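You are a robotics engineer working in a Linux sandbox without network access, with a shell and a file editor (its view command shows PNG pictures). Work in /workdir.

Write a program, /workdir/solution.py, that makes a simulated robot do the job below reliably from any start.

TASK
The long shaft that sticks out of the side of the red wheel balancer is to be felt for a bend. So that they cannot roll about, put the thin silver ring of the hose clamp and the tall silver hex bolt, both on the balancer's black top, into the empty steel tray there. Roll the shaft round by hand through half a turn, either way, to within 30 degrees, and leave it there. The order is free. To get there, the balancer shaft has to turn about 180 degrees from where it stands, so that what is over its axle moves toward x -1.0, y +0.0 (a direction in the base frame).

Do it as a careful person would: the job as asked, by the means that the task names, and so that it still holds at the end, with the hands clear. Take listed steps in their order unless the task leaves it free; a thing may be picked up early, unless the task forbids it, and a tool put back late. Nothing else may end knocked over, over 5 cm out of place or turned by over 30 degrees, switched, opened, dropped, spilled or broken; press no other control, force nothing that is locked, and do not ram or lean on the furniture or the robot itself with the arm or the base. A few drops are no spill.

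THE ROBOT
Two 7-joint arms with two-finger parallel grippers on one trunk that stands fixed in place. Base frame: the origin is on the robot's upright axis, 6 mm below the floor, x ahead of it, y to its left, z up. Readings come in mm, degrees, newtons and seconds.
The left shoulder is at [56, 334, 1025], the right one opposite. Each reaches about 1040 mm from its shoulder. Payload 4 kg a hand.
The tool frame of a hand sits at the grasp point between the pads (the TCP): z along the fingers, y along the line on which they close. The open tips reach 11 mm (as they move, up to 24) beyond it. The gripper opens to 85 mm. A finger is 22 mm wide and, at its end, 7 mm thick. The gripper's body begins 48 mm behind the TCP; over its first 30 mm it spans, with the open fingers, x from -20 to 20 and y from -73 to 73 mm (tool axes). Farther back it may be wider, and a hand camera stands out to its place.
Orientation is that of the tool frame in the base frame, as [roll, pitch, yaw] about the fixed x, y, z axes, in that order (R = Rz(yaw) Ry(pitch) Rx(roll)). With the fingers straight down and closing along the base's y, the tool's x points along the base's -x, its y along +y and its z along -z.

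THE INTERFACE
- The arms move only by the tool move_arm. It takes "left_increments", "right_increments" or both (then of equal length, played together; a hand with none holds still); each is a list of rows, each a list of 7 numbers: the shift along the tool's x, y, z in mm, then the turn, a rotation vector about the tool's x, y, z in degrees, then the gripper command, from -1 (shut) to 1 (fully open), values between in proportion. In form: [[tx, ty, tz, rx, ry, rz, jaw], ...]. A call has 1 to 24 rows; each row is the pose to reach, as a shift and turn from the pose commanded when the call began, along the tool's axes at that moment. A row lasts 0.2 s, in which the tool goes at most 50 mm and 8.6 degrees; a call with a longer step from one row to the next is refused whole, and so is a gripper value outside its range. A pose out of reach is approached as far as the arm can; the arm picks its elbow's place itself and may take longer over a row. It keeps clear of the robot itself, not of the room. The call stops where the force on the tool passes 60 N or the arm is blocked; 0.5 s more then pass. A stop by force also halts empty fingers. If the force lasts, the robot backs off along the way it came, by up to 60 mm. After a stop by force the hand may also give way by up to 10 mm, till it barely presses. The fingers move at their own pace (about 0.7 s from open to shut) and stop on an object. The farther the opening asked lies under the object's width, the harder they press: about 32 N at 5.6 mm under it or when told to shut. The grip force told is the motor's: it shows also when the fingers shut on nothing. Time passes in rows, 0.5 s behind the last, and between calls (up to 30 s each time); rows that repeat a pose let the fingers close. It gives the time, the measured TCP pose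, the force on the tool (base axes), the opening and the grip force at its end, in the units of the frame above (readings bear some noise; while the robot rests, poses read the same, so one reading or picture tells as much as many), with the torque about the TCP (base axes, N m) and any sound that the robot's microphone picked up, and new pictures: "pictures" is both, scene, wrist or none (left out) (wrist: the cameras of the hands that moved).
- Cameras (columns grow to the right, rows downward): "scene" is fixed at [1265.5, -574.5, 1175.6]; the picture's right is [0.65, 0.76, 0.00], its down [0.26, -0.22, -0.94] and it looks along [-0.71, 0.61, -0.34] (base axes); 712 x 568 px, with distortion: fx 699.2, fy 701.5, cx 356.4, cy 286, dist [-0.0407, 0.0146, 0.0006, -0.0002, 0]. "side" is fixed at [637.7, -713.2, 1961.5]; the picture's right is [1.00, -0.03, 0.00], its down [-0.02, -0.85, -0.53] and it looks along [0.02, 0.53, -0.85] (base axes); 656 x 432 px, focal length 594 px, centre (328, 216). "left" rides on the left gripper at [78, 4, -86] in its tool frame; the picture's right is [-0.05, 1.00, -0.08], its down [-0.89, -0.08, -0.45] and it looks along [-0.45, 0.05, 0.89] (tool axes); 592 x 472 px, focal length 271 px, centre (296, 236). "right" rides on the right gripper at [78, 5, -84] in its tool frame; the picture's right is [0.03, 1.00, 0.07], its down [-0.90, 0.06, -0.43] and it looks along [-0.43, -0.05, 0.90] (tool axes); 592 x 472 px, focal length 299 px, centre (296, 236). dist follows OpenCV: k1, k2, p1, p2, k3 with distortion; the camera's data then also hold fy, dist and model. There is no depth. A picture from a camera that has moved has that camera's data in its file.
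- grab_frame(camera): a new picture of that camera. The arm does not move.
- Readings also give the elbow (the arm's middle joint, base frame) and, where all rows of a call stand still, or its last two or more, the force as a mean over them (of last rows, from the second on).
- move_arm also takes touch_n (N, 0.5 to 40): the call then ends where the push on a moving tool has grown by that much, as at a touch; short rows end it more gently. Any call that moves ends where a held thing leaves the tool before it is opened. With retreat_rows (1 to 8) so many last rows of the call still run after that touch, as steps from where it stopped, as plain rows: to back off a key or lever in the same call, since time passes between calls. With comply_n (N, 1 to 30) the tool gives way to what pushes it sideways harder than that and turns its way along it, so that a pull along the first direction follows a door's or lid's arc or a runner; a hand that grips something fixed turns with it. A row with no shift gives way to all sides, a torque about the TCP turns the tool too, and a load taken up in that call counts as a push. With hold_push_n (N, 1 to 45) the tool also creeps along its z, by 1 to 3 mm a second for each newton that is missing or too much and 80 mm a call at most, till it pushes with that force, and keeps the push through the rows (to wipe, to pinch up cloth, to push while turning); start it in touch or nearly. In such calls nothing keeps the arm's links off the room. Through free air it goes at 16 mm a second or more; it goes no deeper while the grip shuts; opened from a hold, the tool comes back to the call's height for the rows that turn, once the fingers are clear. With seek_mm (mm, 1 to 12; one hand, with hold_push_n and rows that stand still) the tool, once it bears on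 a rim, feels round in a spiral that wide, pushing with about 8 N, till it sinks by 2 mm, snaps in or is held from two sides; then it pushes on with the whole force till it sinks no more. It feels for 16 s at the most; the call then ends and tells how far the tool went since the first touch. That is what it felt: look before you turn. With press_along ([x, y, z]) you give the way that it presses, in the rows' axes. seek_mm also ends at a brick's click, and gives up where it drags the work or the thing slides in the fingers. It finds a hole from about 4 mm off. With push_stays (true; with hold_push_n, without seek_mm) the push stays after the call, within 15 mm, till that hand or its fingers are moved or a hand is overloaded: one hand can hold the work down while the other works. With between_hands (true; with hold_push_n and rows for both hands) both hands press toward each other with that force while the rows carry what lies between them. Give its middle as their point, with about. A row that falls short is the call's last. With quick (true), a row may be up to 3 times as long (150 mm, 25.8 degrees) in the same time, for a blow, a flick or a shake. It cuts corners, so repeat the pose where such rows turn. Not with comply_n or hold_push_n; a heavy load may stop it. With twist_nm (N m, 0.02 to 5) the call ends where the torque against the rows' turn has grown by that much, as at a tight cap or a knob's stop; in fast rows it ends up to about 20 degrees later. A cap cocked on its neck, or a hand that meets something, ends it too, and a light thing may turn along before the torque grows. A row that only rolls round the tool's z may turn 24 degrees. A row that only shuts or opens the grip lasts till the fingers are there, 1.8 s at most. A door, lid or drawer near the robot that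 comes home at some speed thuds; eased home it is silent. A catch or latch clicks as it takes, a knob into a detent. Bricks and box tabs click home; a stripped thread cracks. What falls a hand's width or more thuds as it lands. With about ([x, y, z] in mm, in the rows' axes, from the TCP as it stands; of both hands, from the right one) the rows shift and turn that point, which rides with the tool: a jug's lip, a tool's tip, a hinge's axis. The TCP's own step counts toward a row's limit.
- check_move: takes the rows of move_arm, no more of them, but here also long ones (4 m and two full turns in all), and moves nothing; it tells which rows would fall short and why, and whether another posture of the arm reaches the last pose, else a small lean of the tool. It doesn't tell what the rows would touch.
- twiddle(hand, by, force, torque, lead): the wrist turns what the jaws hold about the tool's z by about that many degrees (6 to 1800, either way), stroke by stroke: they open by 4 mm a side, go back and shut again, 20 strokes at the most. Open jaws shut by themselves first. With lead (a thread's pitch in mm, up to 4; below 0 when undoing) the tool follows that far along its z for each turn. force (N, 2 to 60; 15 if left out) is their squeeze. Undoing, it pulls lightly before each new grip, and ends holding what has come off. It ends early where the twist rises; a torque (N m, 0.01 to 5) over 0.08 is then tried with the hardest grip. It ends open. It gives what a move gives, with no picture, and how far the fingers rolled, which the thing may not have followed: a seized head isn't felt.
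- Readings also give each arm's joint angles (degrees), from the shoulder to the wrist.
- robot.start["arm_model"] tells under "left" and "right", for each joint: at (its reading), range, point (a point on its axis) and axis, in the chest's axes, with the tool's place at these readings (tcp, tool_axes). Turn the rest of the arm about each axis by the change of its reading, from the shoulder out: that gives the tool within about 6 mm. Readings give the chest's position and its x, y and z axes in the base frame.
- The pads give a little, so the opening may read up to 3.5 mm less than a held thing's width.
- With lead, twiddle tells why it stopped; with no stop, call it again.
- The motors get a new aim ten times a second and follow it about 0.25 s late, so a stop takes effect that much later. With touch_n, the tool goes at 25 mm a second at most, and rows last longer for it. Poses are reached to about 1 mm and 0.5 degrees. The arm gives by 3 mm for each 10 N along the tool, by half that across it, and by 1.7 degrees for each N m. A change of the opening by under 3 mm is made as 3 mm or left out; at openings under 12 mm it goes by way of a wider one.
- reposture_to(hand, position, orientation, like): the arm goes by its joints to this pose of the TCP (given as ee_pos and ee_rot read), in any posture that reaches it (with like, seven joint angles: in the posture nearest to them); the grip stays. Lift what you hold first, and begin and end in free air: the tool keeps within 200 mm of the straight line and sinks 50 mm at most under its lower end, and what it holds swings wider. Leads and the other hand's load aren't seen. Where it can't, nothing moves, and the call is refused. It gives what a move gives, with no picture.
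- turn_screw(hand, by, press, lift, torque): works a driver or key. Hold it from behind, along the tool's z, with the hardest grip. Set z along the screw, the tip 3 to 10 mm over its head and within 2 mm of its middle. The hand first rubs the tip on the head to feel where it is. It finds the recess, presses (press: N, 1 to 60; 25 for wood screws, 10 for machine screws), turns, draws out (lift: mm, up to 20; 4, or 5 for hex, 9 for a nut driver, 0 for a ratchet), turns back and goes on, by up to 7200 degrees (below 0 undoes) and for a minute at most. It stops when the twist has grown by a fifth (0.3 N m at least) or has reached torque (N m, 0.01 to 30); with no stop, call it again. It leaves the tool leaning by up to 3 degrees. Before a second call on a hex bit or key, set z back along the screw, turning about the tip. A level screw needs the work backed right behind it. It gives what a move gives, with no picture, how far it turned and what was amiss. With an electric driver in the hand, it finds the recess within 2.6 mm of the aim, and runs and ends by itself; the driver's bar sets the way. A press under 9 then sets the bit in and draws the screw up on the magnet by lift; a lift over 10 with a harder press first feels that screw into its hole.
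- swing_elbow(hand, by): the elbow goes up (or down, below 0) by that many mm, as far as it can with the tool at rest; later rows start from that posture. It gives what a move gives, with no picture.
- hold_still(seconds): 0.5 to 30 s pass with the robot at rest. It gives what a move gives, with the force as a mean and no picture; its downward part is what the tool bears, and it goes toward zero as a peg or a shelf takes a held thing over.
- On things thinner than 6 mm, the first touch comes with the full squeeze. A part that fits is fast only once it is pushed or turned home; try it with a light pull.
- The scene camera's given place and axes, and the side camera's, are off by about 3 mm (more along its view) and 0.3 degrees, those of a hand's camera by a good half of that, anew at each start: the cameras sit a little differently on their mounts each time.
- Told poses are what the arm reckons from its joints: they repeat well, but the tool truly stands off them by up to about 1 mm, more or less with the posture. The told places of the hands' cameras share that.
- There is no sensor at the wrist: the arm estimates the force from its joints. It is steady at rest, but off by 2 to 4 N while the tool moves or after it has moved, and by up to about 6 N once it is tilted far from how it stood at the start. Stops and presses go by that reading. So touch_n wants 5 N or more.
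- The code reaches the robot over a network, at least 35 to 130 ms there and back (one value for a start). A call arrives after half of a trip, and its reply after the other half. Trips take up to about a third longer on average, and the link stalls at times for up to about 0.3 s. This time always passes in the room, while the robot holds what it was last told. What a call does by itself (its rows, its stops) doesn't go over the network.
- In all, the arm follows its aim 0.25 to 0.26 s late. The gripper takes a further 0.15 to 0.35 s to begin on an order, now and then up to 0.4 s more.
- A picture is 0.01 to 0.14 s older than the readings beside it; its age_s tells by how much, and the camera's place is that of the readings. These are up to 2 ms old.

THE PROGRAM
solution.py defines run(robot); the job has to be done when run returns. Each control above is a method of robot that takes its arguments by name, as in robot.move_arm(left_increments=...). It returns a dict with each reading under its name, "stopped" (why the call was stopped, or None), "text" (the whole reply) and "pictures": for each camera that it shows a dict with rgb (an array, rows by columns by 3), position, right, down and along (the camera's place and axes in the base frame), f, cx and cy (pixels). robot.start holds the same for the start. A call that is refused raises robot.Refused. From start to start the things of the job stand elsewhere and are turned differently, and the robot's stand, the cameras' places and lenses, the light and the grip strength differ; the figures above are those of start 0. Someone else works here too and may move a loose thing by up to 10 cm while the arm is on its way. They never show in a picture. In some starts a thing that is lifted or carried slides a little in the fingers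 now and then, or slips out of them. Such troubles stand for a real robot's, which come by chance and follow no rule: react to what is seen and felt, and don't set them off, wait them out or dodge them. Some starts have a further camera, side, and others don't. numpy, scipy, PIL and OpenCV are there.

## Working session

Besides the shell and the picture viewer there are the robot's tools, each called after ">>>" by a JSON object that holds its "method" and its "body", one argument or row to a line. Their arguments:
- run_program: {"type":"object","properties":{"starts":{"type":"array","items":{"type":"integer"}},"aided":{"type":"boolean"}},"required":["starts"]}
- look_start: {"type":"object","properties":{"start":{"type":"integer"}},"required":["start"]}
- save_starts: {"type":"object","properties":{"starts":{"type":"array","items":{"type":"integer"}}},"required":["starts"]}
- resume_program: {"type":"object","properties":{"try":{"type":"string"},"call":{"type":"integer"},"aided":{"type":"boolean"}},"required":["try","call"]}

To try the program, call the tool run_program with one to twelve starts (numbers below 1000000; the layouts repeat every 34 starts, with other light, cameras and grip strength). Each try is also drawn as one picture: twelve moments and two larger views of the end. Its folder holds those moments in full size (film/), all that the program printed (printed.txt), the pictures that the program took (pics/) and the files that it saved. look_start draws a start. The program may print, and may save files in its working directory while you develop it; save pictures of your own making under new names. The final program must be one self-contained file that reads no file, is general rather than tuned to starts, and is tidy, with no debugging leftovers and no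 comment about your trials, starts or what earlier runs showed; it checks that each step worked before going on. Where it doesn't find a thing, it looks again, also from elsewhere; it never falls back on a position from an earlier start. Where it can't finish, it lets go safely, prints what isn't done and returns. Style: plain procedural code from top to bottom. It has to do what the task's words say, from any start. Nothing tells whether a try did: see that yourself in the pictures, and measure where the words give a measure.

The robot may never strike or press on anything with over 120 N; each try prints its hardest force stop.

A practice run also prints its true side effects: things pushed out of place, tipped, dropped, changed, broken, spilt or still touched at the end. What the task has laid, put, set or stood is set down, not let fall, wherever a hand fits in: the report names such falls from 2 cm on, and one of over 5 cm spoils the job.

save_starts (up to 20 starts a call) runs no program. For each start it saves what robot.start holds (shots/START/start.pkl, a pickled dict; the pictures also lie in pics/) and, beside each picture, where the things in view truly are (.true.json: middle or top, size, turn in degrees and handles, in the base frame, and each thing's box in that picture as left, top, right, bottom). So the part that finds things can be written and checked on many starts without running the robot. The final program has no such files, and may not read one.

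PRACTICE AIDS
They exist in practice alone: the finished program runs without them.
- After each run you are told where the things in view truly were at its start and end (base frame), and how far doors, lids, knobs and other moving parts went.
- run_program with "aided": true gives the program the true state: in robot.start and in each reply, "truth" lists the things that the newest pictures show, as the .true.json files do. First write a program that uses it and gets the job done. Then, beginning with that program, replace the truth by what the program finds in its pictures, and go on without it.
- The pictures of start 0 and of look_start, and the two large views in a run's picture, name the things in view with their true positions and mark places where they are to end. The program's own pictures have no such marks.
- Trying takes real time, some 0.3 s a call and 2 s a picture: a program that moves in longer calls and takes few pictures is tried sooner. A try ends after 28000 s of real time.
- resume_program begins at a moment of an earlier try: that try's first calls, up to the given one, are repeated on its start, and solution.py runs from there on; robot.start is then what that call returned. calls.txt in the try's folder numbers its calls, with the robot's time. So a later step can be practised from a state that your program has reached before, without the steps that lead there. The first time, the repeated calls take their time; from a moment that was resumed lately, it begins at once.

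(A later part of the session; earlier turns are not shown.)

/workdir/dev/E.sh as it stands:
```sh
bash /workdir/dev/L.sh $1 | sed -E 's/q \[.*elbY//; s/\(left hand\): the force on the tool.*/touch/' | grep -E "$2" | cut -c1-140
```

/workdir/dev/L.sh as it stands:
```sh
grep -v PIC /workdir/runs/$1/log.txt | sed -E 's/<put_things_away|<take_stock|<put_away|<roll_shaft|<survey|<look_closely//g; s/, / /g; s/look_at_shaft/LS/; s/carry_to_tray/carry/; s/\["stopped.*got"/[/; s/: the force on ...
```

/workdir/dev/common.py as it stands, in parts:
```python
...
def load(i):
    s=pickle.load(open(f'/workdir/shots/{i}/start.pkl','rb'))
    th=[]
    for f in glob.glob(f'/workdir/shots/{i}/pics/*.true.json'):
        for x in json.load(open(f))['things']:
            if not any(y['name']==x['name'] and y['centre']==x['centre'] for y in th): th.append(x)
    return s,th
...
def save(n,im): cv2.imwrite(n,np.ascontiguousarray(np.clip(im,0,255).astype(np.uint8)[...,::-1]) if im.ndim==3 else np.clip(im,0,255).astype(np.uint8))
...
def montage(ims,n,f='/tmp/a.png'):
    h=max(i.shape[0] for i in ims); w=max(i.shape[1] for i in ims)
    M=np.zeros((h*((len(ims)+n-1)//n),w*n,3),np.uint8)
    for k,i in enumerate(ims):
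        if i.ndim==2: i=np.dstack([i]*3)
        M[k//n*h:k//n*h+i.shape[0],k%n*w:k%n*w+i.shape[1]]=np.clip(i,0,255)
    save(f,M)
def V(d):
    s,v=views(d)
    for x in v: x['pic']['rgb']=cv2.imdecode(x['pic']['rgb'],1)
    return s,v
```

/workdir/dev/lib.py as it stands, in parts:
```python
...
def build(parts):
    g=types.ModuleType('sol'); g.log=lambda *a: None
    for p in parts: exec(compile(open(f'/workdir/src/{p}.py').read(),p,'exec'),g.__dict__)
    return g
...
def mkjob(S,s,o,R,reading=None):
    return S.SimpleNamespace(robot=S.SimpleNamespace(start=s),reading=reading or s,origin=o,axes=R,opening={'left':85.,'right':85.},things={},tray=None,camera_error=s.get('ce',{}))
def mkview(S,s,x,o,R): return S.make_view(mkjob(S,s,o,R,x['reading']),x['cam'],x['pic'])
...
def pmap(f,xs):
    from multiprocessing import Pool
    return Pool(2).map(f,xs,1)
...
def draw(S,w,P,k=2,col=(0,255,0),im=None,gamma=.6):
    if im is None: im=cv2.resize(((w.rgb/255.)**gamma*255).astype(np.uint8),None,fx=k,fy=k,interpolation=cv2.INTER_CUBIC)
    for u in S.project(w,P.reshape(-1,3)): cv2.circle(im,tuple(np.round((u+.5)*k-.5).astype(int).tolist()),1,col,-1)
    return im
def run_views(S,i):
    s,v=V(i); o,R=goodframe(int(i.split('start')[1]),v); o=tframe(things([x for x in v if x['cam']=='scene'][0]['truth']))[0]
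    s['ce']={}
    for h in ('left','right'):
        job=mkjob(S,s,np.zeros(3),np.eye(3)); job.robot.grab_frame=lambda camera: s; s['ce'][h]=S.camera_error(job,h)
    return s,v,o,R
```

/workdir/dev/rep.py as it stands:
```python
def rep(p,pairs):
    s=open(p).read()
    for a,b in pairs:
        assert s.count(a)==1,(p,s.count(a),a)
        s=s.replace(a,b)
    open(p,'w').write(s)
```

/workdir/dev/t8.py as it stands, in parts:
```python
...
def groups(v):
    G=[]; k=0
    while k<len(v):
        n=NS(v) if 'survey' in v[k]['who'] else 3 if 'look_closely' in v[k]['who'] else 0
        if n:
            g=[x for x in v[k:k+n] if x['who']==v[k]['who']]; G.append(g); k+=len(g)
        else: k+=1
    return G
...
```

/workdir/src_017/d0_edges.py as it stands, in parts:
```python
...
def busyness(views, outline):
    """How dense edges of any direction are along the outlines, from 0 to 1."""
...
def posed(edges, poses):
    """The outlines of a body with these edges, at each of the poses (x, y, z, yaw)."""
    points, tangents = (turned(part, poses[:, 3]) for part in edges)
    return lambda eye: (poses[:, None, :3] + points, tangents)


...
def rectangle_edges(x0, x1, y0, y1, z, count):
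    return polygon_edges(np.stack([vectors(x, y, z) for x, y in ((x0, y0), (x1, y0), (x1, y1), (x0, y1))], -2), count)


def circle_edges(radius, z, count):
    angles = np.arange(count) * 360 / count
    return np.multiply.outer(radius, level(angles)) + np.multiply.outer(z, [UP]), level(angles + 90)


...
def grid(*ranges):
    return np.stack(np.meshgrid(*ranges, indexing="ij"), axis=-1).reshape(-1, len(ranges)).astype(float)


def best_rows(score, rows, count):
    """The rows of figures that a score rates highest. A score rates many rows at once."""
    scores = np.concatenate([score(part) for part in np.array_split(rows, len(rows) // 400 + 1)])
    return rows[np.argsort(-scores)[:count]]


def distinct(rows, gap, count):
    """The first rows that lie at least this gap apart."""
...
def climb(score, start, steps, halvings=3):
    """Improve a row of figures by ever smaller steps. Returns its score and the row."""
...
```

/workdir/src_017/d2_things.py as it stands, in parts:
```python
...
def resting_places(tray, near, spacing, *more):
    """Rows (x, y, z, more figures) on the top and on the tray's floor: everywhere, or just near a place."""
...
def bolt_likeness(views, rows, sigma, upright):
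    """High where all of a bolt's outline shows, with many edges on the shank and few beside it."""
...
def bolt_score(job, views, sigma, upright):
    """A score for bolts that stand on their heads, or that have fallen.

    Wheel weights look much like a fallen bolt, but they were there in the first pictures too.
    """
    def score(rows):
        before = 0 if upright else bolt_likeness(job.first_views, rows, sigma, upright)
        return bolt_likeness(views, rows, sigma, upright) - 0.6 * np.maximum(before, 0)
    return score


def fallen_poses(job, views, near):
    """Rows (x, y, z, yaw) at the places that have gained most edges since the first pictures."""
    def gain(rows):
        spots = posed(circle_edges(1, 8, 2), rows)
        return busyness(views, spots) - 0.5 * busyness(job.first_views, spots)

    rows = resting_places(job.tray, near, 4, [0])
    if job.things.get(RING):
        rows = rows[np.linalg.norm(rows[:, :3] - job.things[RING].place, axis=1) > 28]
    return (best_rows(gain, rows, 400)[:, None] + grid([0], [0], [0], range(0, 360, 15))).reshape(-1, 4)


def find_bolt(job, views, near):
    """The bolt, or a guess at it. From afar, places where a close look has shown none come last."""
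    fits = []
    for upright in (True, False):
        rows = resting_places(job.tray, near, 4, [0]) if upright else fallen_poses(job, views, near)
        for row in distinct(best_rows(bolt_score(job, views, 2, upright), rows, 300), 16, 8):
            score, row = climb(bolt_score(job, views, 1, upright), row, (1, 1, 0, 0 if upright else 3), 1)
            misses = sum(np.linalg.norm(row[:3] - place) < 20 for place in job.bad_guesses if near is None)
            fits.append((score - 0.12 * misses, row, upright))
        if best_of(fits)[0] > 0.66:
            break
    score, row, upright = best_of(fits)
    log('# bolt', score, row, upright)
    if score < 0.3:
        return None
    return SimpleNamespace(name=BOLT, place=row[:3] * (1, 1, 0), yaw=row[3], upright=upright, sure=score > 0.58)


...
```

View /workdir/runs/018_start184/film.png

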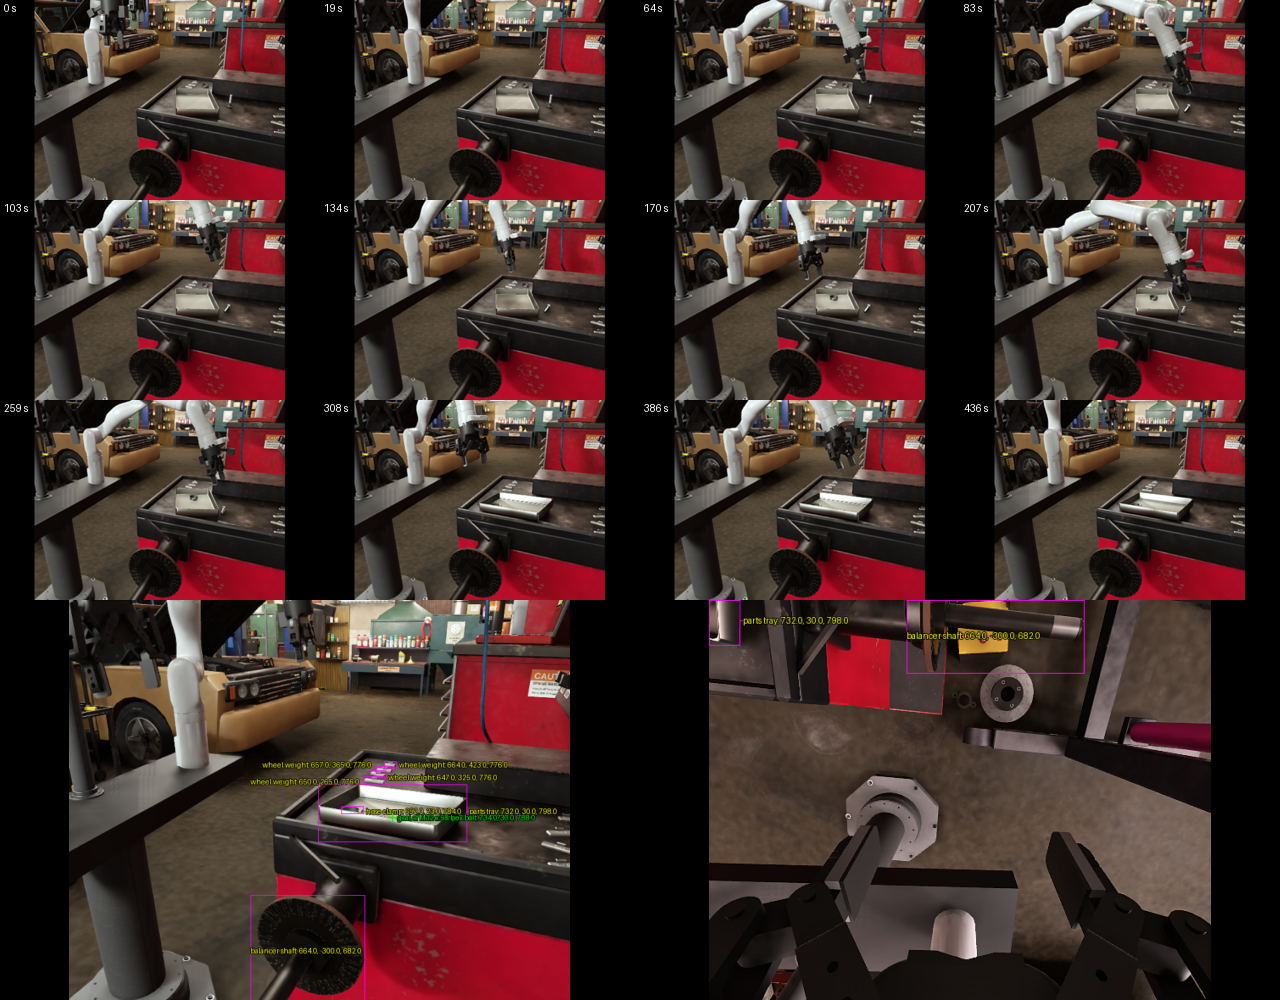

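```bash
cd /workdir && cat dev/g2.py; cat dev/lib.py; sed -n 1,60p dev/common.py; grep -n "def V" -A12 dev/common.py
```

```text
from g1 import *
def one(i):
    job,b=mk(i); rng=np.random.default_rng(i); out=''; bad=[]
    for k in range(14):
        while True:
            bolt=S.SimpleNamespace(name=S.BOLT,place=b+rng.uniform(25,65)*S.level(rng.uniform(-100,130)),yaw=rng.uniform(0,360),upright=False)
            if i==27 and k==0: bolt.place=S.vectors(339,511,0); bolt.yaw=78
            job.things={S.BOLT:bolt}
            if S.clearance(bolt.place+8*S.UP+np.outer([-25,0,25],S.level(bolt.yaw)),S.obstacles(job,bolt))>8: break
        for n in range(6):
            h=S.nearest_hand(job,bolt.place)
            g=S.choose_grip(job,h,bolt,S.possible_grips(bolt,S.heading_of(bolt.place-S.shoulder(job,h))),[])
            p=None
            if not p: break
            sg=np.sign((p[0].place+24*p[0].axes[:,2]-bolt.place)@S.level(bolt.yaw)); d=sg*S.level(bolt.yaw); piv=bolt.place-27*d
            d=S.unit(d+.85*S.unit(p[1])); bolt.place=piv+27*d; bolt.yaw=S.heading_of(sg*d)
        out+=str(n) if g else '-'
        if not g: bad.append([n]+np.round([*bolt.place[:2],bolt.yaw%180]).astype(int).tolist())
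    return i,b[:2].round(),out,str(bad[:4]).replace(',','')
if __name__=='__main__':
    for r in pmap(one,[0,1,9,12,14,18,19,22,23,24,25,26,27,28,29,32]): print(*r)
from common import *
import types,sys
def build(parts):
    g=types.ModuleType('sol'); g.log=lambda *a: None
    for p in parts: exec(compile(open(f'/workdir/src/{p}.py').read(),p,'exec'),g.__dict__)
    return g
def things(t): return t['things'] if isinstance(t,dict) else t
def mkjob(S,s,o,R,reading=None):
    return S.SimpleNamespace(robot=S.SimpleNamespace(start=s),reading=reading or s,origin=o,axes=R,opening={'left':85.,'right':85.},things={},tray=None,camera_error=s.get('ce',{}))
def mkview(S,s,x,o,R): return S.make_view(mkjob(S,s,o,R,x['reading']),x['cam'],x['pic'])
def goodframe(i,v):
    o,R=tframe(load(i%34)[1])
    for x in v:
        for t in things(x['truth'] or []):
            if 'spin' in t['name']:
                d=np.array(t['centre'])-o; a=np.arctan2(d[1],d[0])-np.arctan2(539.5,365)
                return o,np.array([[np.cos(a),-np.sin(a),0],[np.sin(a),np.cos(a),0],[0,0,1]])
    return o,R
def allruns(): return sorted(os.path.basename(os.path.dirname(f)) for f in glob.glob('/workdir/runs/0[01]*/views.pkl') if os.path.basename(os.path.dirname(f))[:3]>='008' and "('shaft'" in open(os.path.dirname(f)+'/log.txt').read())
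def show(r,n):
    for k in range(0,len(r),n): print(*r[k:k+n])
def pmap(f,xs):
    from multiprocessing import Pool
    return Pool(2).map(f,xs,1)
import time
cv2.setNumThreads(1)
def draw(S,w,P,k=2,col=(0,255,0),im=None,gamma=.6):
    if im is None: im=cv2.resize(((w.rgb/255.)**gamma*255).astype(np.uint8),None,fx=k,fy=k,interpolation=cv2.INTER_CUBIC)
    for u in S.project(w,P.reshape(-1,3)): cv2.circle(im,tuple(np.round((u+.5)*k-.5).astype(int).tolist()),1,col,-1)
    return im
def run_views(S,i):
    s,v=V(i); o,R=goodframe(int(i.split('start')[1]),v); o=tframe(things([x for x in v if x['cam']=='scene'][0]['truth']))[0]
    s['ce']={}
    for h in ('left','right'):
        job=mkjob(S,s,np.zeros(3),np.eye(3)); job.robot.grab_frame=lambda camera: s; s['ce'][h]=S.camera_error(job,h)
    return s,v,o,R
import pickle,json,glob,os,numpy as np
def load(i):
    s=pickle.load(open(f'/workdir/shots/{i}/start.pkl','rb'))
    th=[]
    for f in glob.glob(f'/workdir/shots/{i}/pics/*.true.json'):
        for x in json.load(open(f))['things']:
            if not any(y['name']==x['name'] and y['centre']==x['centre'] for y in th): th.append(x)
    return s,th
def get(th,n): return [x for x in th if n in x['name']][0]
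def tframe(th):
    sh=get(th,'shaft'); a=np.array(sh['axis']); a/=np.linalg.norm(a)
    Y=-a; X=np.cross(Y,[0,0,1]); R=np.c_[X,Y,[0,0,1]]
    o=np.array(sh['pivot']); o[2]+=87
    return o,R
def starts(): return sorted(int(x) for x in os.listdir('/workdir/shots'))
import cv2
def project(p,P):
    d=np.asarray(P,float)-p['position']
    z=d@p['along']; x=d@p['right']/z; y=d@p['down']/z
    if p.get('dist') is not None:
        k1,k2,p1,p2,k3=p['dist']; r2=x*x+y*y; g=1+k1*r2+k2*r2*r2+k3*r2**3
        x,y=x*g+2*p1*x*y+p2*(r2+2*x*x), y*g+p1*(r2+2*y*y)+2*p2*x*y
    return np.stack([p['cx']+p['f']*x,p['cy']+p.get('fy',p['f'])*y],-1),z
def ortho(p,o,R,xr,yr,z,res,off=-0.5):
    X,Y=np.meshgrid(np.arange(xr[0],xr[1],res),np.arange(yr[1],yr[0],-res))
    P=np.stack([X,Y,X*0+z],-1)@R.T+o
    uv,zz=project(p,P); uv=(uv+off).astype(np.float32); uv[zz<=0]=-100
    return cv2.remap(p['rgb'],uv[...,0],uv[...,1],cv2.INTER_LINEAR)
def save(n,im): cv2.imwrite(n,np.ascontiguousarray(np.clip(im,0,255).astype(np.uint8)[...,::-1]) if im.ndim==3 else np.clip(im,0,255).astype(np.uint8))
from scipy.optimize import least_squares
def tri(obs,x0=(100,400,0)):
    r=least_squares(lambda X:np.concatenate([project(p,R@X+o)[0]-np.array(uv) for p,o,R,uv in obs]),x0)
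    return r.x.round(1),np.abs(r.fun).max().round(1)
def views(d): return pickle.load(open(f'/workdir/runs/{d}/views.pkl','rb'))
def montage(ims,n,f='/tmp/a.png'):
    h=max(i.shape[0] for i in ims); w=max(i.shape[1] for i in ims)
    M=np.zeros((h*((len(ims)+n-1)//n),w*n,3),np.uint8)
    for k,i in enumerate(ims):
        if i.ndim==2: i=np.dstack([i]*3)
        M[k//n*h:k//n*h+i.shape[0],k%n*w:k%n*w+i.shape[1]]=np.clip(i,0,255)
    save(f,M)
def V(d):
    s,v=views(d)
    for x in v: x['pic']['rgb']=cv2.imdecode(x['pic']['rgb'],1)
    return s,v
42:def V(d):
43-    s,v=views(d)
44-    for x in v: x['pic']['rgb']=cv2.imdecode(x['pic']['rgb'],1)
45-    return s,v
```

```bash
cd /workdir && cat dev/g1.py; grep -E "^(8[0-9]|9[0-4]|11[0-9]|12[0-9]|132) PIC" runs/018_start184/log.txt | sed -E 's/PIC left [^ ]* //' | cut -c1-200 | uniq -f1 | head -12
cat > dev/h1.py <<'E'
from lib import *
S=build(['a_head','b_move','c_look','d0_edges','d1_balancer','d2_things','e_handle'])
s,v=V('018_start184')
ims=[]
for x in v:
    if x['n'] in (94,132):
        o,R=x['frame']; w=mkview(S,s,x,o,R)
        tr=S.posed(S.rectangle_edges(-126,126,-82,82,30.5,20),np.array([[21.83,393.06,0,109.1]]))(0)[0]
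        ims.append(draw(S,w,tr,k=1))
montage(ims,2)
E
cd dev && python3 h1.py
```

```text
from lib import *
S=build(['a_head','b_move','c_look','d0_edges','d1_balancer','d2_things','e_handle'])
S.clutter=lambda *a:0
def mk(i):
    s,th=load(i); o,R=tframe(th); job=mkjob(S,s,o,R); job.tried={S.RING:[],S.BOLT:[]}; y0=S.heading_of(R[:,0])
    t=get(th,'tray'); P=lambda t:((np.array(t['centre'])-o)@R)*(1,1,0)
    job.tray=S.SimpleNamespace(name='tray',place=P(t),yaw=t['yaw']-y0,length=t['size'][0],width=t['size'][1],height=t['size'][2])
    return job,P(get(th,'bolt'))
def one(i):
    try: job,b=mk(i)
    except IndexError: return (i,'nobolt')
    rng=np.random.default_rng(i); out=''; bad=[]
    for k in range(13):
        while True:
            bolt=S.SimpleNamespace(name=S.BOLT,place=b+(k>0)*rng.uniform(10,60)*S.level(rng.uniform(0,360)),yaw=rng.uniform(0,360),upright=k==0)
            job.things={S.BOLT:bolt}
            if k==0 or S.clearance(bolt.place+8*S.UP+np.outer([-25,0,25],S.level(bolt.yaw)),S.obstacles(job,bolt))>8: break
        h=S.nearest_hand(job,bolt.place)
        g=S.choose_grip(job,h,bolt,S.possible_grips(bolt,S.heading_of(bolt.place-S.shoulder(job,h))),[])
        out+=' %2d/%3d'%(g.tilt,g.merit) if g else ' ------'
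        if not g: bad.append(np.round([*bolt.place[:2],bolt.yaw%180]).astype(int).tolist())
    return i,h[0],b[:2].round(),out,bad[:3]
if __name__=='__main__':
    for r in pmap(one,range(34)): print(*r)
81 [('clamp', [704.0, 153.0, 779.0], 0), (' tray', [716.0, 102.0, 786.0], 0), (' bolt', [855.0, 74.0, 777.0], 95), ('shaft', [664.0, -300.0, 682.0], -0.0)]
111 [('clamp', [704.0, 153.0, 779.0], 0), (' tray', [715.0, 102.0, 786.0], 0), (' bolt', [841.0, 49.0, 777.0], 95), ('shaft', [664.0, -300.0, 682.0], -0.0)]
```

View /tmp/a.png

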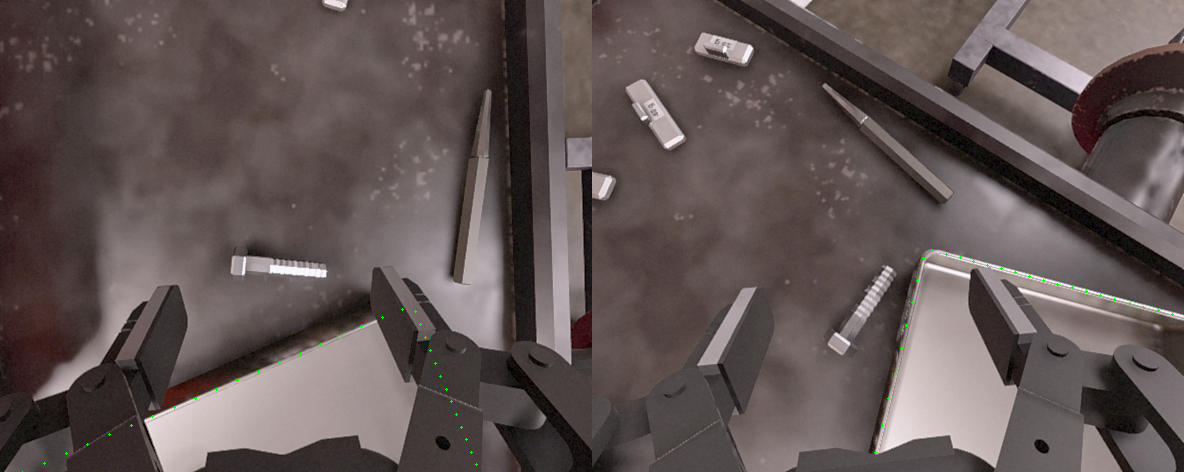

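```bash
cd /workdir; cat dev/c1.py; echo ------; cat dev/c7.py; ls -la /tmp/D.pkl; nproc
```

```text
from t8 import *
def one(i):
    s,v,o,R=run_views(S,i); out=[]; done=[]; job=mkjob(S,s,o,R); G=groups(v); idx={id(x):k for k,x in enumerate(v)}
    for g in G:
        T=tru(g,'bolt',o,R); Tt=tru(v[:idx[id(g[-1])]+1],'tray',o,R)[-1]; Tr=tru(v[:idx[id(g[-1])]+1],'clamp',o,R)[-1]
        if not T: T=tru(v[:idx[id(g[-1])]+1],'bolt',o,R)[-1:]
        if np.linalg.norm(T[0][0]-T[-1][0])>3: continue
        W=[mkview(S,s,y,o,R) for y in g]; p,yaw,x=T[-1]; up=x['tilt']<30
        job.tray=S.SimpleNamespace(place=Tt[0]*(1,1,0),yaw=Tt[1],length=Tt[2]['size'][0],width=Tt[2]['size'][1])
        near=None
        if len(g)<7:
            r=g[len(g)//2]['reading']; h=g[0]['cam']; d=R.T@S.turn('xyz',r[h+'_ee_rot'])@S.BEST_SIGHT; e=W[len(g)//2].eye; near=e-d*e[2]/d[2]
        key=(len(g),*np.round(p/20),*np.round(W[0].eye/15),*np.round(Tr[0]/20))
        if key in done: continue
        done.append(key)
        f=lambda sg: S.bolt_score(W,sg,True)
        c=[S.climb(f(1),r,(1,1,0,0),1)[1] for r in S.distinct(S.best_rows(f(2),S.resting_places(job.tray,near,4,[0]),300),12,8)]
        out.append(dict(run=i,ks=[idx[id(y)] for y in g],near=near,tray=job.tray,bolt=p,up=up,ring=Tr[0]-4*S.level(Tr[1]),c=np.array(c)))
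    return out
if __name__=='__main__':
    D=sum(pmap(one,allruns()),[]); pickle.dump(D,open('/tmp/D.pkl','wb')); print(len(D))
------
from t8 import *
D=pickle.load(open('/tmp/D.pkl','rb'))
def one(i):
    s,v,o,R=run_views(S,i); job=mkjob(S,s,o,R); job.first_views=[mkview(S,s,y,o,R) for y in groups(v)[0]]; out=[]; job.missed={S.BOLT:[],S.RING:[]}; L=[]; S.log=lambda *a:L.append(a)
    for k,d in enumerate(D):
        if d['run']!=i: continue
        W=[mkview(S,s,v[j],o,R) for j in d['ks']]; job.tray=d['tray']; job.things={S.RING:S.SimpleNamespace(place=d['ring']*(1,1,0))}; t=time.time()
        S.find_bolt(job,W,d['near']); _,sc,row,up=L[-1]; t=time.time()-t
        S.find_ring(job,W,d['near']); r=L[-1]
        far=lambda p: 0 if d['near'] is None else np.linalg.norm(d['near']-p)
        out.append((int(i[:3]),int(i[9:]),len(W),far(d['bolt']),d['up'],up,sc,np.linalg.norm(row[:2]-d['bolt'][:2]),t,*d['bolt'],far(d['ring']),r[1],np.linalg.norm(r[2:4]-d['ring'][:2]),*d['ring']))
    return out
if __name__=='__main__':
    if len(sys.argv)<2: np.save('/tmp/A.npy',np.array(sum(pmap(one,allruns()),[])))
    A=np.load('/tmp/A.npy'); np.set_printoptions(precision=2,suppress=True,linewidth=150,threshold=9999)
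    ok=(A[:,7]<4)&(A[:,4]==A[:,5]); print(ok.sum(),len(A),'time',A[:,8].mean(),A[:,8].max(),'err',np.percentile(A[ok,7],[50,90,99]))
    print('missed'); print(A[~ok&(A[:,3]<90),:12]); print('false',np.sort(A[~ok,6])[::-1][:10]); print('unsure'); print(A[ok&(A[:,6]<.6),:12])
    ok=A[:,14]<4; print('ring missed'); print(A[~ok&(A[:,12]<90)][:,[0,1,2,12,13,14,15,16,17]]); print(np.sort(A[~ok,13])[::-1][:10],np.sort(A[ok,13])[:20])
-rw-r--r-- 1 agent agent 257458 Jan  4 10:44 /tmp/D.pkl
2
```

```bash
cd /workdir/dev && cat t8.py | head -20; cat > h2.py <<'E'
from t8 import *
D=pickle.load(open('/tmp/D.pkl','rb'))
def one(i):
    s,v,o,R=run_views(S,i); job=mkjob(S,s,o,R); out=[]; n=0
    for k,d in enumerate(D):
        if d['run']!=i or d['up']: continue
        W=[mkview(S,s,v[j],o,R) for j in d['ks']]; job.tray=d['tray']
        rows=S.resting_places(job.tray,d['near'],4,[0]); rows=rows[np.linalg.norm(rows[:,:2]-d['ring'][:2],axis=1)>28]
        rows=(S.best_rows(lambda r:S.busyness(W,S.posed(S.circle_edges(1,8,2),r)),rows,600)[:,None]+S.grid([0],[0],[0],range(0,360,15))).reshape(-1,4)
        f=lambda sg: lambda r:S.bolt_likeness(W,r,sg,False)
        c=[S.climb(f(1),r,(1,1,0,3),1) for r in S.distinct(S.best_rows(f(2),rows,600),25,14)]
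        e=np.array([np.linalg.norm(r[:2]-d['bolt'][:2]) for _,r in c]); sc=np.array([x for x,_ in c])
        out.append((int(i[:3]),int(i[9:]),len(W),sc[e<5].max(initial=0),sc[e>35].max(initial=0)))
    return out
if __name__=='__main__':
    A=np.array(sum(pmap(one,sorted({d['run'] for d in D if not d['up']})),[])); np.set_printoptions(precision=2,suppress=True,linewidth=150,threshold=9999)
    for m in (A[:,2]>5,A[:,2]<=5): print(A[m,3]); print(A[m,4]); print()
E
export OMP_NUM_THREADS=1; time python3 h2.py
```

```text
from t7 import *
def NS(v): return max(7,sum('survey<find_balancer' in x['who'] for x in v))
def groups(v):
    G=[]; k=0
    while k<len(v):
        n=NS(v) if 'survey' in v[k]['who'] else 3 if 'look_closely' in v[k]['who'] else 0
        if n:
            g=[x for x in v[k:k+n] if x['who']==v[k]['who']]; G.append(g); k+=len(g)
        else: k+=1
    return G
def one(i):
    s,v,o,R=run_views(S,i); out=[]; done=[]
    for g in groups(v):
        T=tru(g,'bolt',o,R)
        if not T: continue
        p,yaw,x=T[-1]; W=[mkview(S,s,y,o,R) for y in g]; up=x['tilt']<30
        if len(g)<7 and sum(S.sample(w.clear,S.project(w,p))>0 and S.angle_between(p-w.eye,w.axes[:,2])<35 for w in W)<3: continue
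        key=(len(g),*np.round(p/20))
        if key in done: continue
        done.append(key); t=time.time(); z=4*(p[2]>31 if up else 0); r=[int(i[9:]),len(g),up,z]
[0.71 0.75 0.75 0.74 0.76 0.73 0.   0.85 0.83 0.87 0.77 0.83 0.86 0.72 0.76 0.75 0.79 0.7  0.8  0.79 0.76 0.76 0.61 0.65 0.65 0.6  0.65 0.65 0.82
 0.71 0.83 0.81 0.86 0.85 0.84 0.88 0.86 0.86 0.84 0.86 0.87 0.83 0.85 0.57 0.88 0.71 0.79 0.83 0.94 0.87 0.91 0.93 0.93 0.94 0.92 0.78 0.79 0.83
 0.81 0.82 0.8  0.77 0.83 0.79 0.82 0.84 0.79 0.58 0.   0.55 0.5  0.78 0.77 0.81 0.78 0.82 0.81 0.79 0.68 0.87 0.65]
[0.54 0.6  0.58 0.55 0.63 0.59 0.63 0.53 0.59 0.54 0.58 0.58 0.59 0.62 0.66 0.62 0.56 0.63 0.58 0.64 0.6  0.58 0.61 0.59 0.6  0.6  0.61 0.62 0.6
 0.61 0.6  0.58 0.59 0.58 0.56 0.6  0.59 0.57 0.59 0.6  0.57 0.63 0.57 0.65 0.57 0.58 0.59 0.54 0.6  0.65 0.56 0.63 0.58 0.57 0.6  0.55 0.56 0.58
 0.57 0.56 0.57 0.55 0.56 0.54 0.55 0.59 0.55 0.53 0.56 0.55 0.57 0.58 0.65 0.64 0.6  0.57 0.63 0.61 0.59 0.54 0.55]

[0.84 0.82 0.92 0.92 0.95 0.8  0.72 0.   0.   0.85 0.72 0.81 0.   0.83 0.69 0.   0.77 0.   0.   0.88 0.83 0.   0.   0.   0.84 0.84 0.84 0.85 0.
 0.86 0.88 0.88 0.8  0.   0.84 0.   0.   0.94 0.93 0.92 0.8  0.   0.   0.77 0.79 0.87 0.87 0.86 0.85 0.9  0.89 0.86 0.88 0.89 0.86 0.87 0.89 0.86
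 0.88 0.79 0.   0.79 0.86 0.   0.   0.83 0.86 0.83 0.85 0.84 0.63 0.   0.   0.79 0.79 0.8  0.8  0.8  0.81 0.72 0.   0.   0.83 0.76]
[0.48 0.5  0.47 0.46 0.51 0.56 0.58 0.51 0.53 0.59 0.6  0.52 0.51 0.32 0.47 0.5  0.51 0.53 0.57 0.59 0.44 0.55 0.56 0.46 0.43 0.43 0.45 0.43 0.61
 0.56 0.59 0.58 0.52 0.67 0.58 0.55 0.55 0.56 0.53 0.55 0.51 0.52 0.57 0.51 0.53 0.51 0.43 0.44 0.41 0.42 0.34 0.29 0.34 0.4  0.4  0.36 0.31 0.52
 0.53 0.67 0.56 0.47 0.47 0.56 0.62 0.45 0.55 0.51 0.5  0.49 0.56 0.62 0.47 0.49 0.48 0.49 0.48 0.51 0.56 0.45 0.6  0.54 0.55 0.62]

real	3m54.923s
user	7m31.205s
sys	0m1.160s
```

```bash
cd /workdir && for d in runs/01[4-8]_*; do grep -m1 '# bolt' $d/log.txt 2>/dev/null | awk '{printf "%.2f ", $3}'; done; echo; python3 - <<'E'
import sys; sys.path.insert(0,'dev')
from rep import rep
rep('src/d2_things.py',[('''    """A score for bolts that stand on their heads, or that have fallen.

    Wheel weights look much like a fallen bolt, but they were there in the first pictures too.
    """
    def score(rows):
        before = 0 if upright else bolt_likeness(job.first_views, rows, sigma, upright)
        return bolt_likeness(views, rows, sigma, upright) - 0.6 * np.maximum(before, 0)
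''','''    """A score for bolts that stand on their heads, or that lie.

    Wheel weights look fairly like a lying bolt, so a fair likeness counts less if the first pictures had it too.
    """
    def score(rows):
        now = bolt_likeness(views, rows, sigma, upright)
        before = 0 if upright else bolt_likeness(job.first_views, rows, sigma, upright)
        return now - np.maximum(np.minimum(0.6 * before, 0.86 - now), 0)
'''),
('''def fallen_poses(job, views, near):
    """Rows (x, y, z, yaw) at the places that have gained most edges since the first pictures."""''',
'''def lying_poses(job, views, near):
    """Rows (x, y, z, yaw) at the places with most edges. Those that the first pictures had too count half."""'''),
('else fallen_poses(','else lying_poses('),('best_rows(gain, rows, 400)','best_rows(edginess, rows, 500)'),('def gain(rows)','def edginess(rows)')])
E
cd dev; cat > h3.py <<'E'
from t8 import *
D=pickle.load(open('/tmp/D.pkl','rb'))
def one(i):
    s,v,o,R=run_views(S,i); job=mkjob(S,s,o,R); F=[mkview(S,s,y,o,R) for y in groups(v)[0]]; out=[]; job.bad_guesses=[]; L=[]; S.log=lambda *a:L.append(a); last=None
    for k,d in enumerate(D):
        if d['run']!=i: continue
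        far=d['near'] is not None and np.linalg.norm(d['near']-d['bolt'])>140
        if d['up'] and not far: continue
        W=[mkview(S,s,v[j],o,R) for j in d['ks']]; job.tray=d['tray']; job.things={S.RING:S.SimpleNamespace(place=d['ring']*(1,1,0))}
        if len(W)>5: last=W,d['bolt']
        for mode,f in enumerate([F]+([last[0]] if last and not far and np.linalg.norm(last[1]-d['bolt'])<3 else [])):
            job.first_views=f; S.find_bolt(job,W,d['near']); _,sc,row,up=L[-1]
            out.append((int(i[:3]),int(i[9:]),len(W),far,mode,sc,np.linalg.norm(row[:2]-d['bolt'][:2])))
    return out
if __name__=='__main__':
    A=np.array(sum(pmap(one,sorted({d['run'] for d in D})),[])); np.set_printoptions(precision=2,suppress=True,linewidth=150,threshold=9999); np.save('/tmp/H.npy',A)
    print('no bolt near',np.sort(A[A[:,3]==1,5])[::-1][:12],(A[:,3]==1).sum())
    for mode in (0,1):
        for big in (1,0):
            B=A[(A[:,3]==0)&(A[:,4]==mode)&((A[:,2]>5)==big)]; ok=B[:,6]<5
            print(mode,big,ok.sum(),len(B),'sure',(B[ok,5]>.58).sum(),'false',np.sort(B[~ok,5])[::-1][:8])
E
export OMP_NUM_THREADS=1; time python3 h3.py
```

```text
0.90 0.78 0.83 0.77 0.84 0.83 0.88 0.92 0.80 0.85 0.66 0.83 0.85 0.81 0.83 0.82 0.85 0.80 0.85 0.85 0.79 0.77 0.76 0.73 0.75 0.72 0.75 0.88 0.80 0.90 0.81 0.89 0.86 0.82 0.89 0.86 0.80 0.92 0.87 0.76 
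Still running in the background as job /tmp/bash_jobs.1000/8ae1e5d65885 (pid 14461).
```

```bash
cd /workdir && for r in 138 141 197 120; do echo == $r; bash dev/E.sh 018_start$r '# grip bolt|# bolt.*False|left the tool|slide_clear|set_opening<pick_up.* w [0-9.]+ [1-9][0-9]' | cut -c1-110; done
```

```text
== 138
37 84.3 r set_opening<pick_up [779.9 -620.0 803.3] F [-2.5 -0.1 1.8] w 11.5 42.9  216  
# bolt 0.8261461 [270.  519.5   0.  180. ] False
65 142.4 r set_opening<slide_clear [521.2 -464.3 886.6] F [0.3 -0.9 0.8] w 0.0 34.6  326  
66 145.3 r move<travel<slide_clear [601.6 -415.5 869.9] F [-1.4 -0.4 3.0] w 0.0 34.1  243  
67 148.4 r lower_to_touch<slide_clear [602.0 -415.0 811.6] F [-1.2 -0.6 1.9] w 0.0 34.5  261  
68 151.4 r lower_to_touch<slide_clear [602.2 -416.0 799.5] F [-1.9 0.8 3.7] w 0.0 34.8  264 stopped in row 12 
69 155.7 r slide_clear [581.4 -387.7 799.3] F [1.3 -0.6 6.9] w 0.0 32.7  285  
70 157.5 r move<rise<slide_clear [581.8 -387.0 874.2] F [-1.3 1.8 2.6] w 0.0 34.7  264  
71 159.7 r set_opening<slide_clear [581.7 -386.9 873.9] F [-1.4 1.8 2.5] w 84.8 0.0  264  
85 181.8 r set_opening<pick_up [585.4 -384.0 788.7] F [-0.1 -0.5 0.2] w 38.4 42.5  423  
# bolt 0.82338214 [269.5 520.5   0.  180. ] False
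# grip bolt [268.2 509.2  25.5] 83.7 40 76 17.92 -5.92
114 246.8 r set_opening<pick_up [744.2 -599.0 790.7] F [-0.9 1.3 3.0] w 58.8 42.8  257  
# bolt 0.72739476 [  9.5 315.    4.   42. ] False
# bolt 0.65245163 [  9.5 316.    4.   42. ] False
== 141
38 82.6 l set_opening<pick_up [955.6 115.7 796.7] F [-0.4 -0.7 1.3] w 10.5 34.9  527  
# bolt 0.7497213 [270. 374.   0. 258.] False
73 146.4 l set_opening<pick_up [850.4 116.9 782.1] F [-2.2 -2.0 0.7] w 40.8 34.1  551  
75 151.1 l move<travel<carry [728.2 119.4 834.8] F [-2.5 -0.3 0.2] w 0.0 12.6  458 stopped in row 9 (left hand
# bolt 0.76864076 [270.  373.5   0.  258. ] False
# bolt 0.810916 [270. 374.   0. 258.] False
# grip bolt [257.6 377.1  24.7] -13.81 45 76 16.82 -4.82
110 220.8 l set_opening<pick_up [937.8 78.6 782.6] F [-4.4 -2.2 -0.1] w 8.2 34.7  496  
111 222.5 l move<carry [937.6 78.9 823.7] F [-2.8 -1.4 0.0] w 0.0 25.6  498 stopped in row 5 (left hand): the 
# bolt 0.8765243 [273.  348.    0.  274.5] False
145 291.1 l set_opening<pick_up [754.2 132.3 781.3] F [-1.5 -0.1 0.0] w 41.1 34.7  537  
# bolt 0.88408077 [273.5 348.    0.  274.5] False
# grip bolt [261.8 357.9  22.8] -40.28 55 72 17.44 -5.44
175 349.8 l set_opening<pick_up [941.6 59.9 779.5] F [-2.7 -2.5 3.8] w 22.4 35.0  648  
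# bolt 0.7994509 [-27.  408.5   4.   13.5] False
# bolt 0.626533 [-26.  409.5   4.   12. ] False
== 197
36 84.2 l set_opening<pick_up [946.3 258.1 801.8] F [0.2 -0.8 0.5] w 10.8 37.1  406  
# bolt 0.8035246 [305.  441.5   0.  283.5] False
64 146.0 l set_opening<slide_clear [618.6 373.6 882.4] F [0.5 -0.7 -1.1] w 0.0 29.6  693  
65 148.8 l move<travel<slide_clear [665.3 449.0 868.7] F [-0.4 -1.8 0.7] w 0.0 30.0  625  
66 151.9 l lower_to_touch<slide_clear [666.1 448.9 811.1] F [0.1 -1.5 0.2] w 0.0 30.2  624  
67 155.1 l lower_to_touch<slide_clear [666.0 447.9 797.6] F [-0.8 -1.7 1.5] w 0.0 29.4  623 stopped in row 13 
68 159.4 l slide_clear [631.1 444.4 797.3] F [0.4 -1.8 3.7] w 0.0 26.8  625  
69 161.2 l move<rise<slide_clear [631.3 444.5 874.3] F [0.3 -2.0 0.4] w 0.0 29.9  630  
70 163.3 l set_opening<slide_clear [631.4 444.5 874.6] F [0.6 -1.9 0.5] w 85.3 0.1  630  
84 187.4 l set_opening<pick_up [638.1 444.4 790.0] F [0.2 0.4 0.4] w 36.7 36.6  670  
# bolt 0.8068289 [305.5 442.    0.  282. ] False
# grip bolt [293.  439.5  24.7] 11.42 45 76 16.51 -4.51
110 240.4 l set_opening<pick_up [953.1 219.7 792.5] F [-0.4 -0.6 2.0] w 7.9 36.7  495  
# bolt 0.70676947 [ 13. 315.   4. 246.] False
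# bolt 0.607127 [ 13.5 315.    4.  246. ] False
== 120
36 78.6 l set_opening<pick_up [928.8 105.6 794.8] F [-1.4 -0.6 -1.0] w 11.6 20.9  426  
# bolt 0.89756477 [257.5 467.5   0.  285. ] False
71 149.4 l set_opening<pick_up [697.7 344.3 779.6] F [0.4 0.2 0.8] w 0.0 17.1  778  
# bolt 0.90626264 [257.5 467.    0.  285. ] False
# bolt 0.8507235 [257.5 467.5   0.  285. ] False
# grip bolt [238.9 463.3  20.1] 12.77 65 76 16.57 -4.57
105 222.7 l set_opening<pick_up [923.0 69.2 777.3] F [-1.9 0.2 0.2] w 8.4 21.0  388  
106 225.6 l move<carry [922.7 68.2 852.6] F [-0.9 0.7 -1.4] w 0.0 16.9  393 stopped in row 9 (left hand): the 
# bolt 0.90645576 [250.  447.    0.  268.5] False
139 293.1 l set_opening<pick_up [723.7 288.6 779.7] F [0.6 0.4 0.3] w 40.0 20.3  742  
# bolt 0.8954728 [249.5 447.    0.  267. ] False
# grip bolt [238.1 447.7  25.5] -3.55 40 76 14.47 -2.47
167 347.2 l set_opening<pick_up [920.6 53.3 783.1] F [-1.1 -0.1 -0.7] w 8.1 21.3  556  
169 354.3 l move<travel<carry [663.9 118.5 858.8] F [1.7 0.0 0.8] w 0.0 15.2  408 stopped in row 18 (left hand
# bolt 0.728481 [ 13.5 513.    4.  280.5] False
# bolt 0.7124097 [ 14.  513.    4.  280.5] False
```

```bash
cd /workdir && bash dev/E.sh 016_start184 '# grip bolt|set_opening<pick_up.* w [0-9.]+ [1-9][0-9]' | cut -c1-110; for d in runs/01[23]_*; do bash dev/E.sh $(basename $d) 'set_opening<pick_up.* w [0-9.]+ [1-9][0-9]' | sed -E 's/.* w ([0-9.]+) .*/\1/' | tr '\n' ' '; echo $d; done; cat > dev/h1.py <<'E'
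from lib import *
ims=[]
for r,lo in (('018_start197',105),('018_start141',170),('018_start138',108)):
    s,v=V(r)
    ims+=[x['pic']['rgb'][150:,100:500] for x in v if x['n']>=lo and ('pick_up' in x['who'] or 'carry' in x['who'])][:2]
montage(ims,2)
E
cd dev && python3 h1.py
```

```text
39 84.7 l set_opening<pick_up [725.6 381.0 793.3] F [-1.4 0.3 -0.3] w 36.8 23.4  701  
# grip bolt [166.1 415.3  40.9] -11.31 30 40 4.37 7.63
64 126.4 l set_opening<pick_up [858.8 114.7 810.2] F [-2.3 2.1 0.4] w 10.5 24.0  541  
# grip bolt [205.2 404.5  26. ] -11.43 35 32 6.38 5.62
99 198.6 l set_opening<pick_up [897.4 100.9 795.6] F [0.1 0.2 -0.6] w 12.0 23.4  474  
11.2 42.9 10.3 runs/012_start137
11.5 38.4 runs/012_start138
12.0 50.8 12.0 runs/012_start139
10.3 37.2 10.3 runs/012_start140
10.5 40.8 11.6 11.9 0.0 58.5 runs/012_start141
11.5 36.4 11.9 runs/012_start142
10.6 11.9 41.6 runs/012_start149
11.6 0.0 11.6 39.6 runs/012_start154
12.1 49.3 58.3 runs/013_start144
10.4 42.9 runs/013_start145
10.4 0.0 59.6 50.0 runs/013_start146
10.5 42.5 58.9 runs/013_start147
10.5 41.5 59.2 58.1 runs/013_start148
10.3 0.0 44.4 58.7 runs/013_start150
10.4 42.0 58.5 runs/013_start151
11.8 47.7 59.6 runs/013_start152
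```

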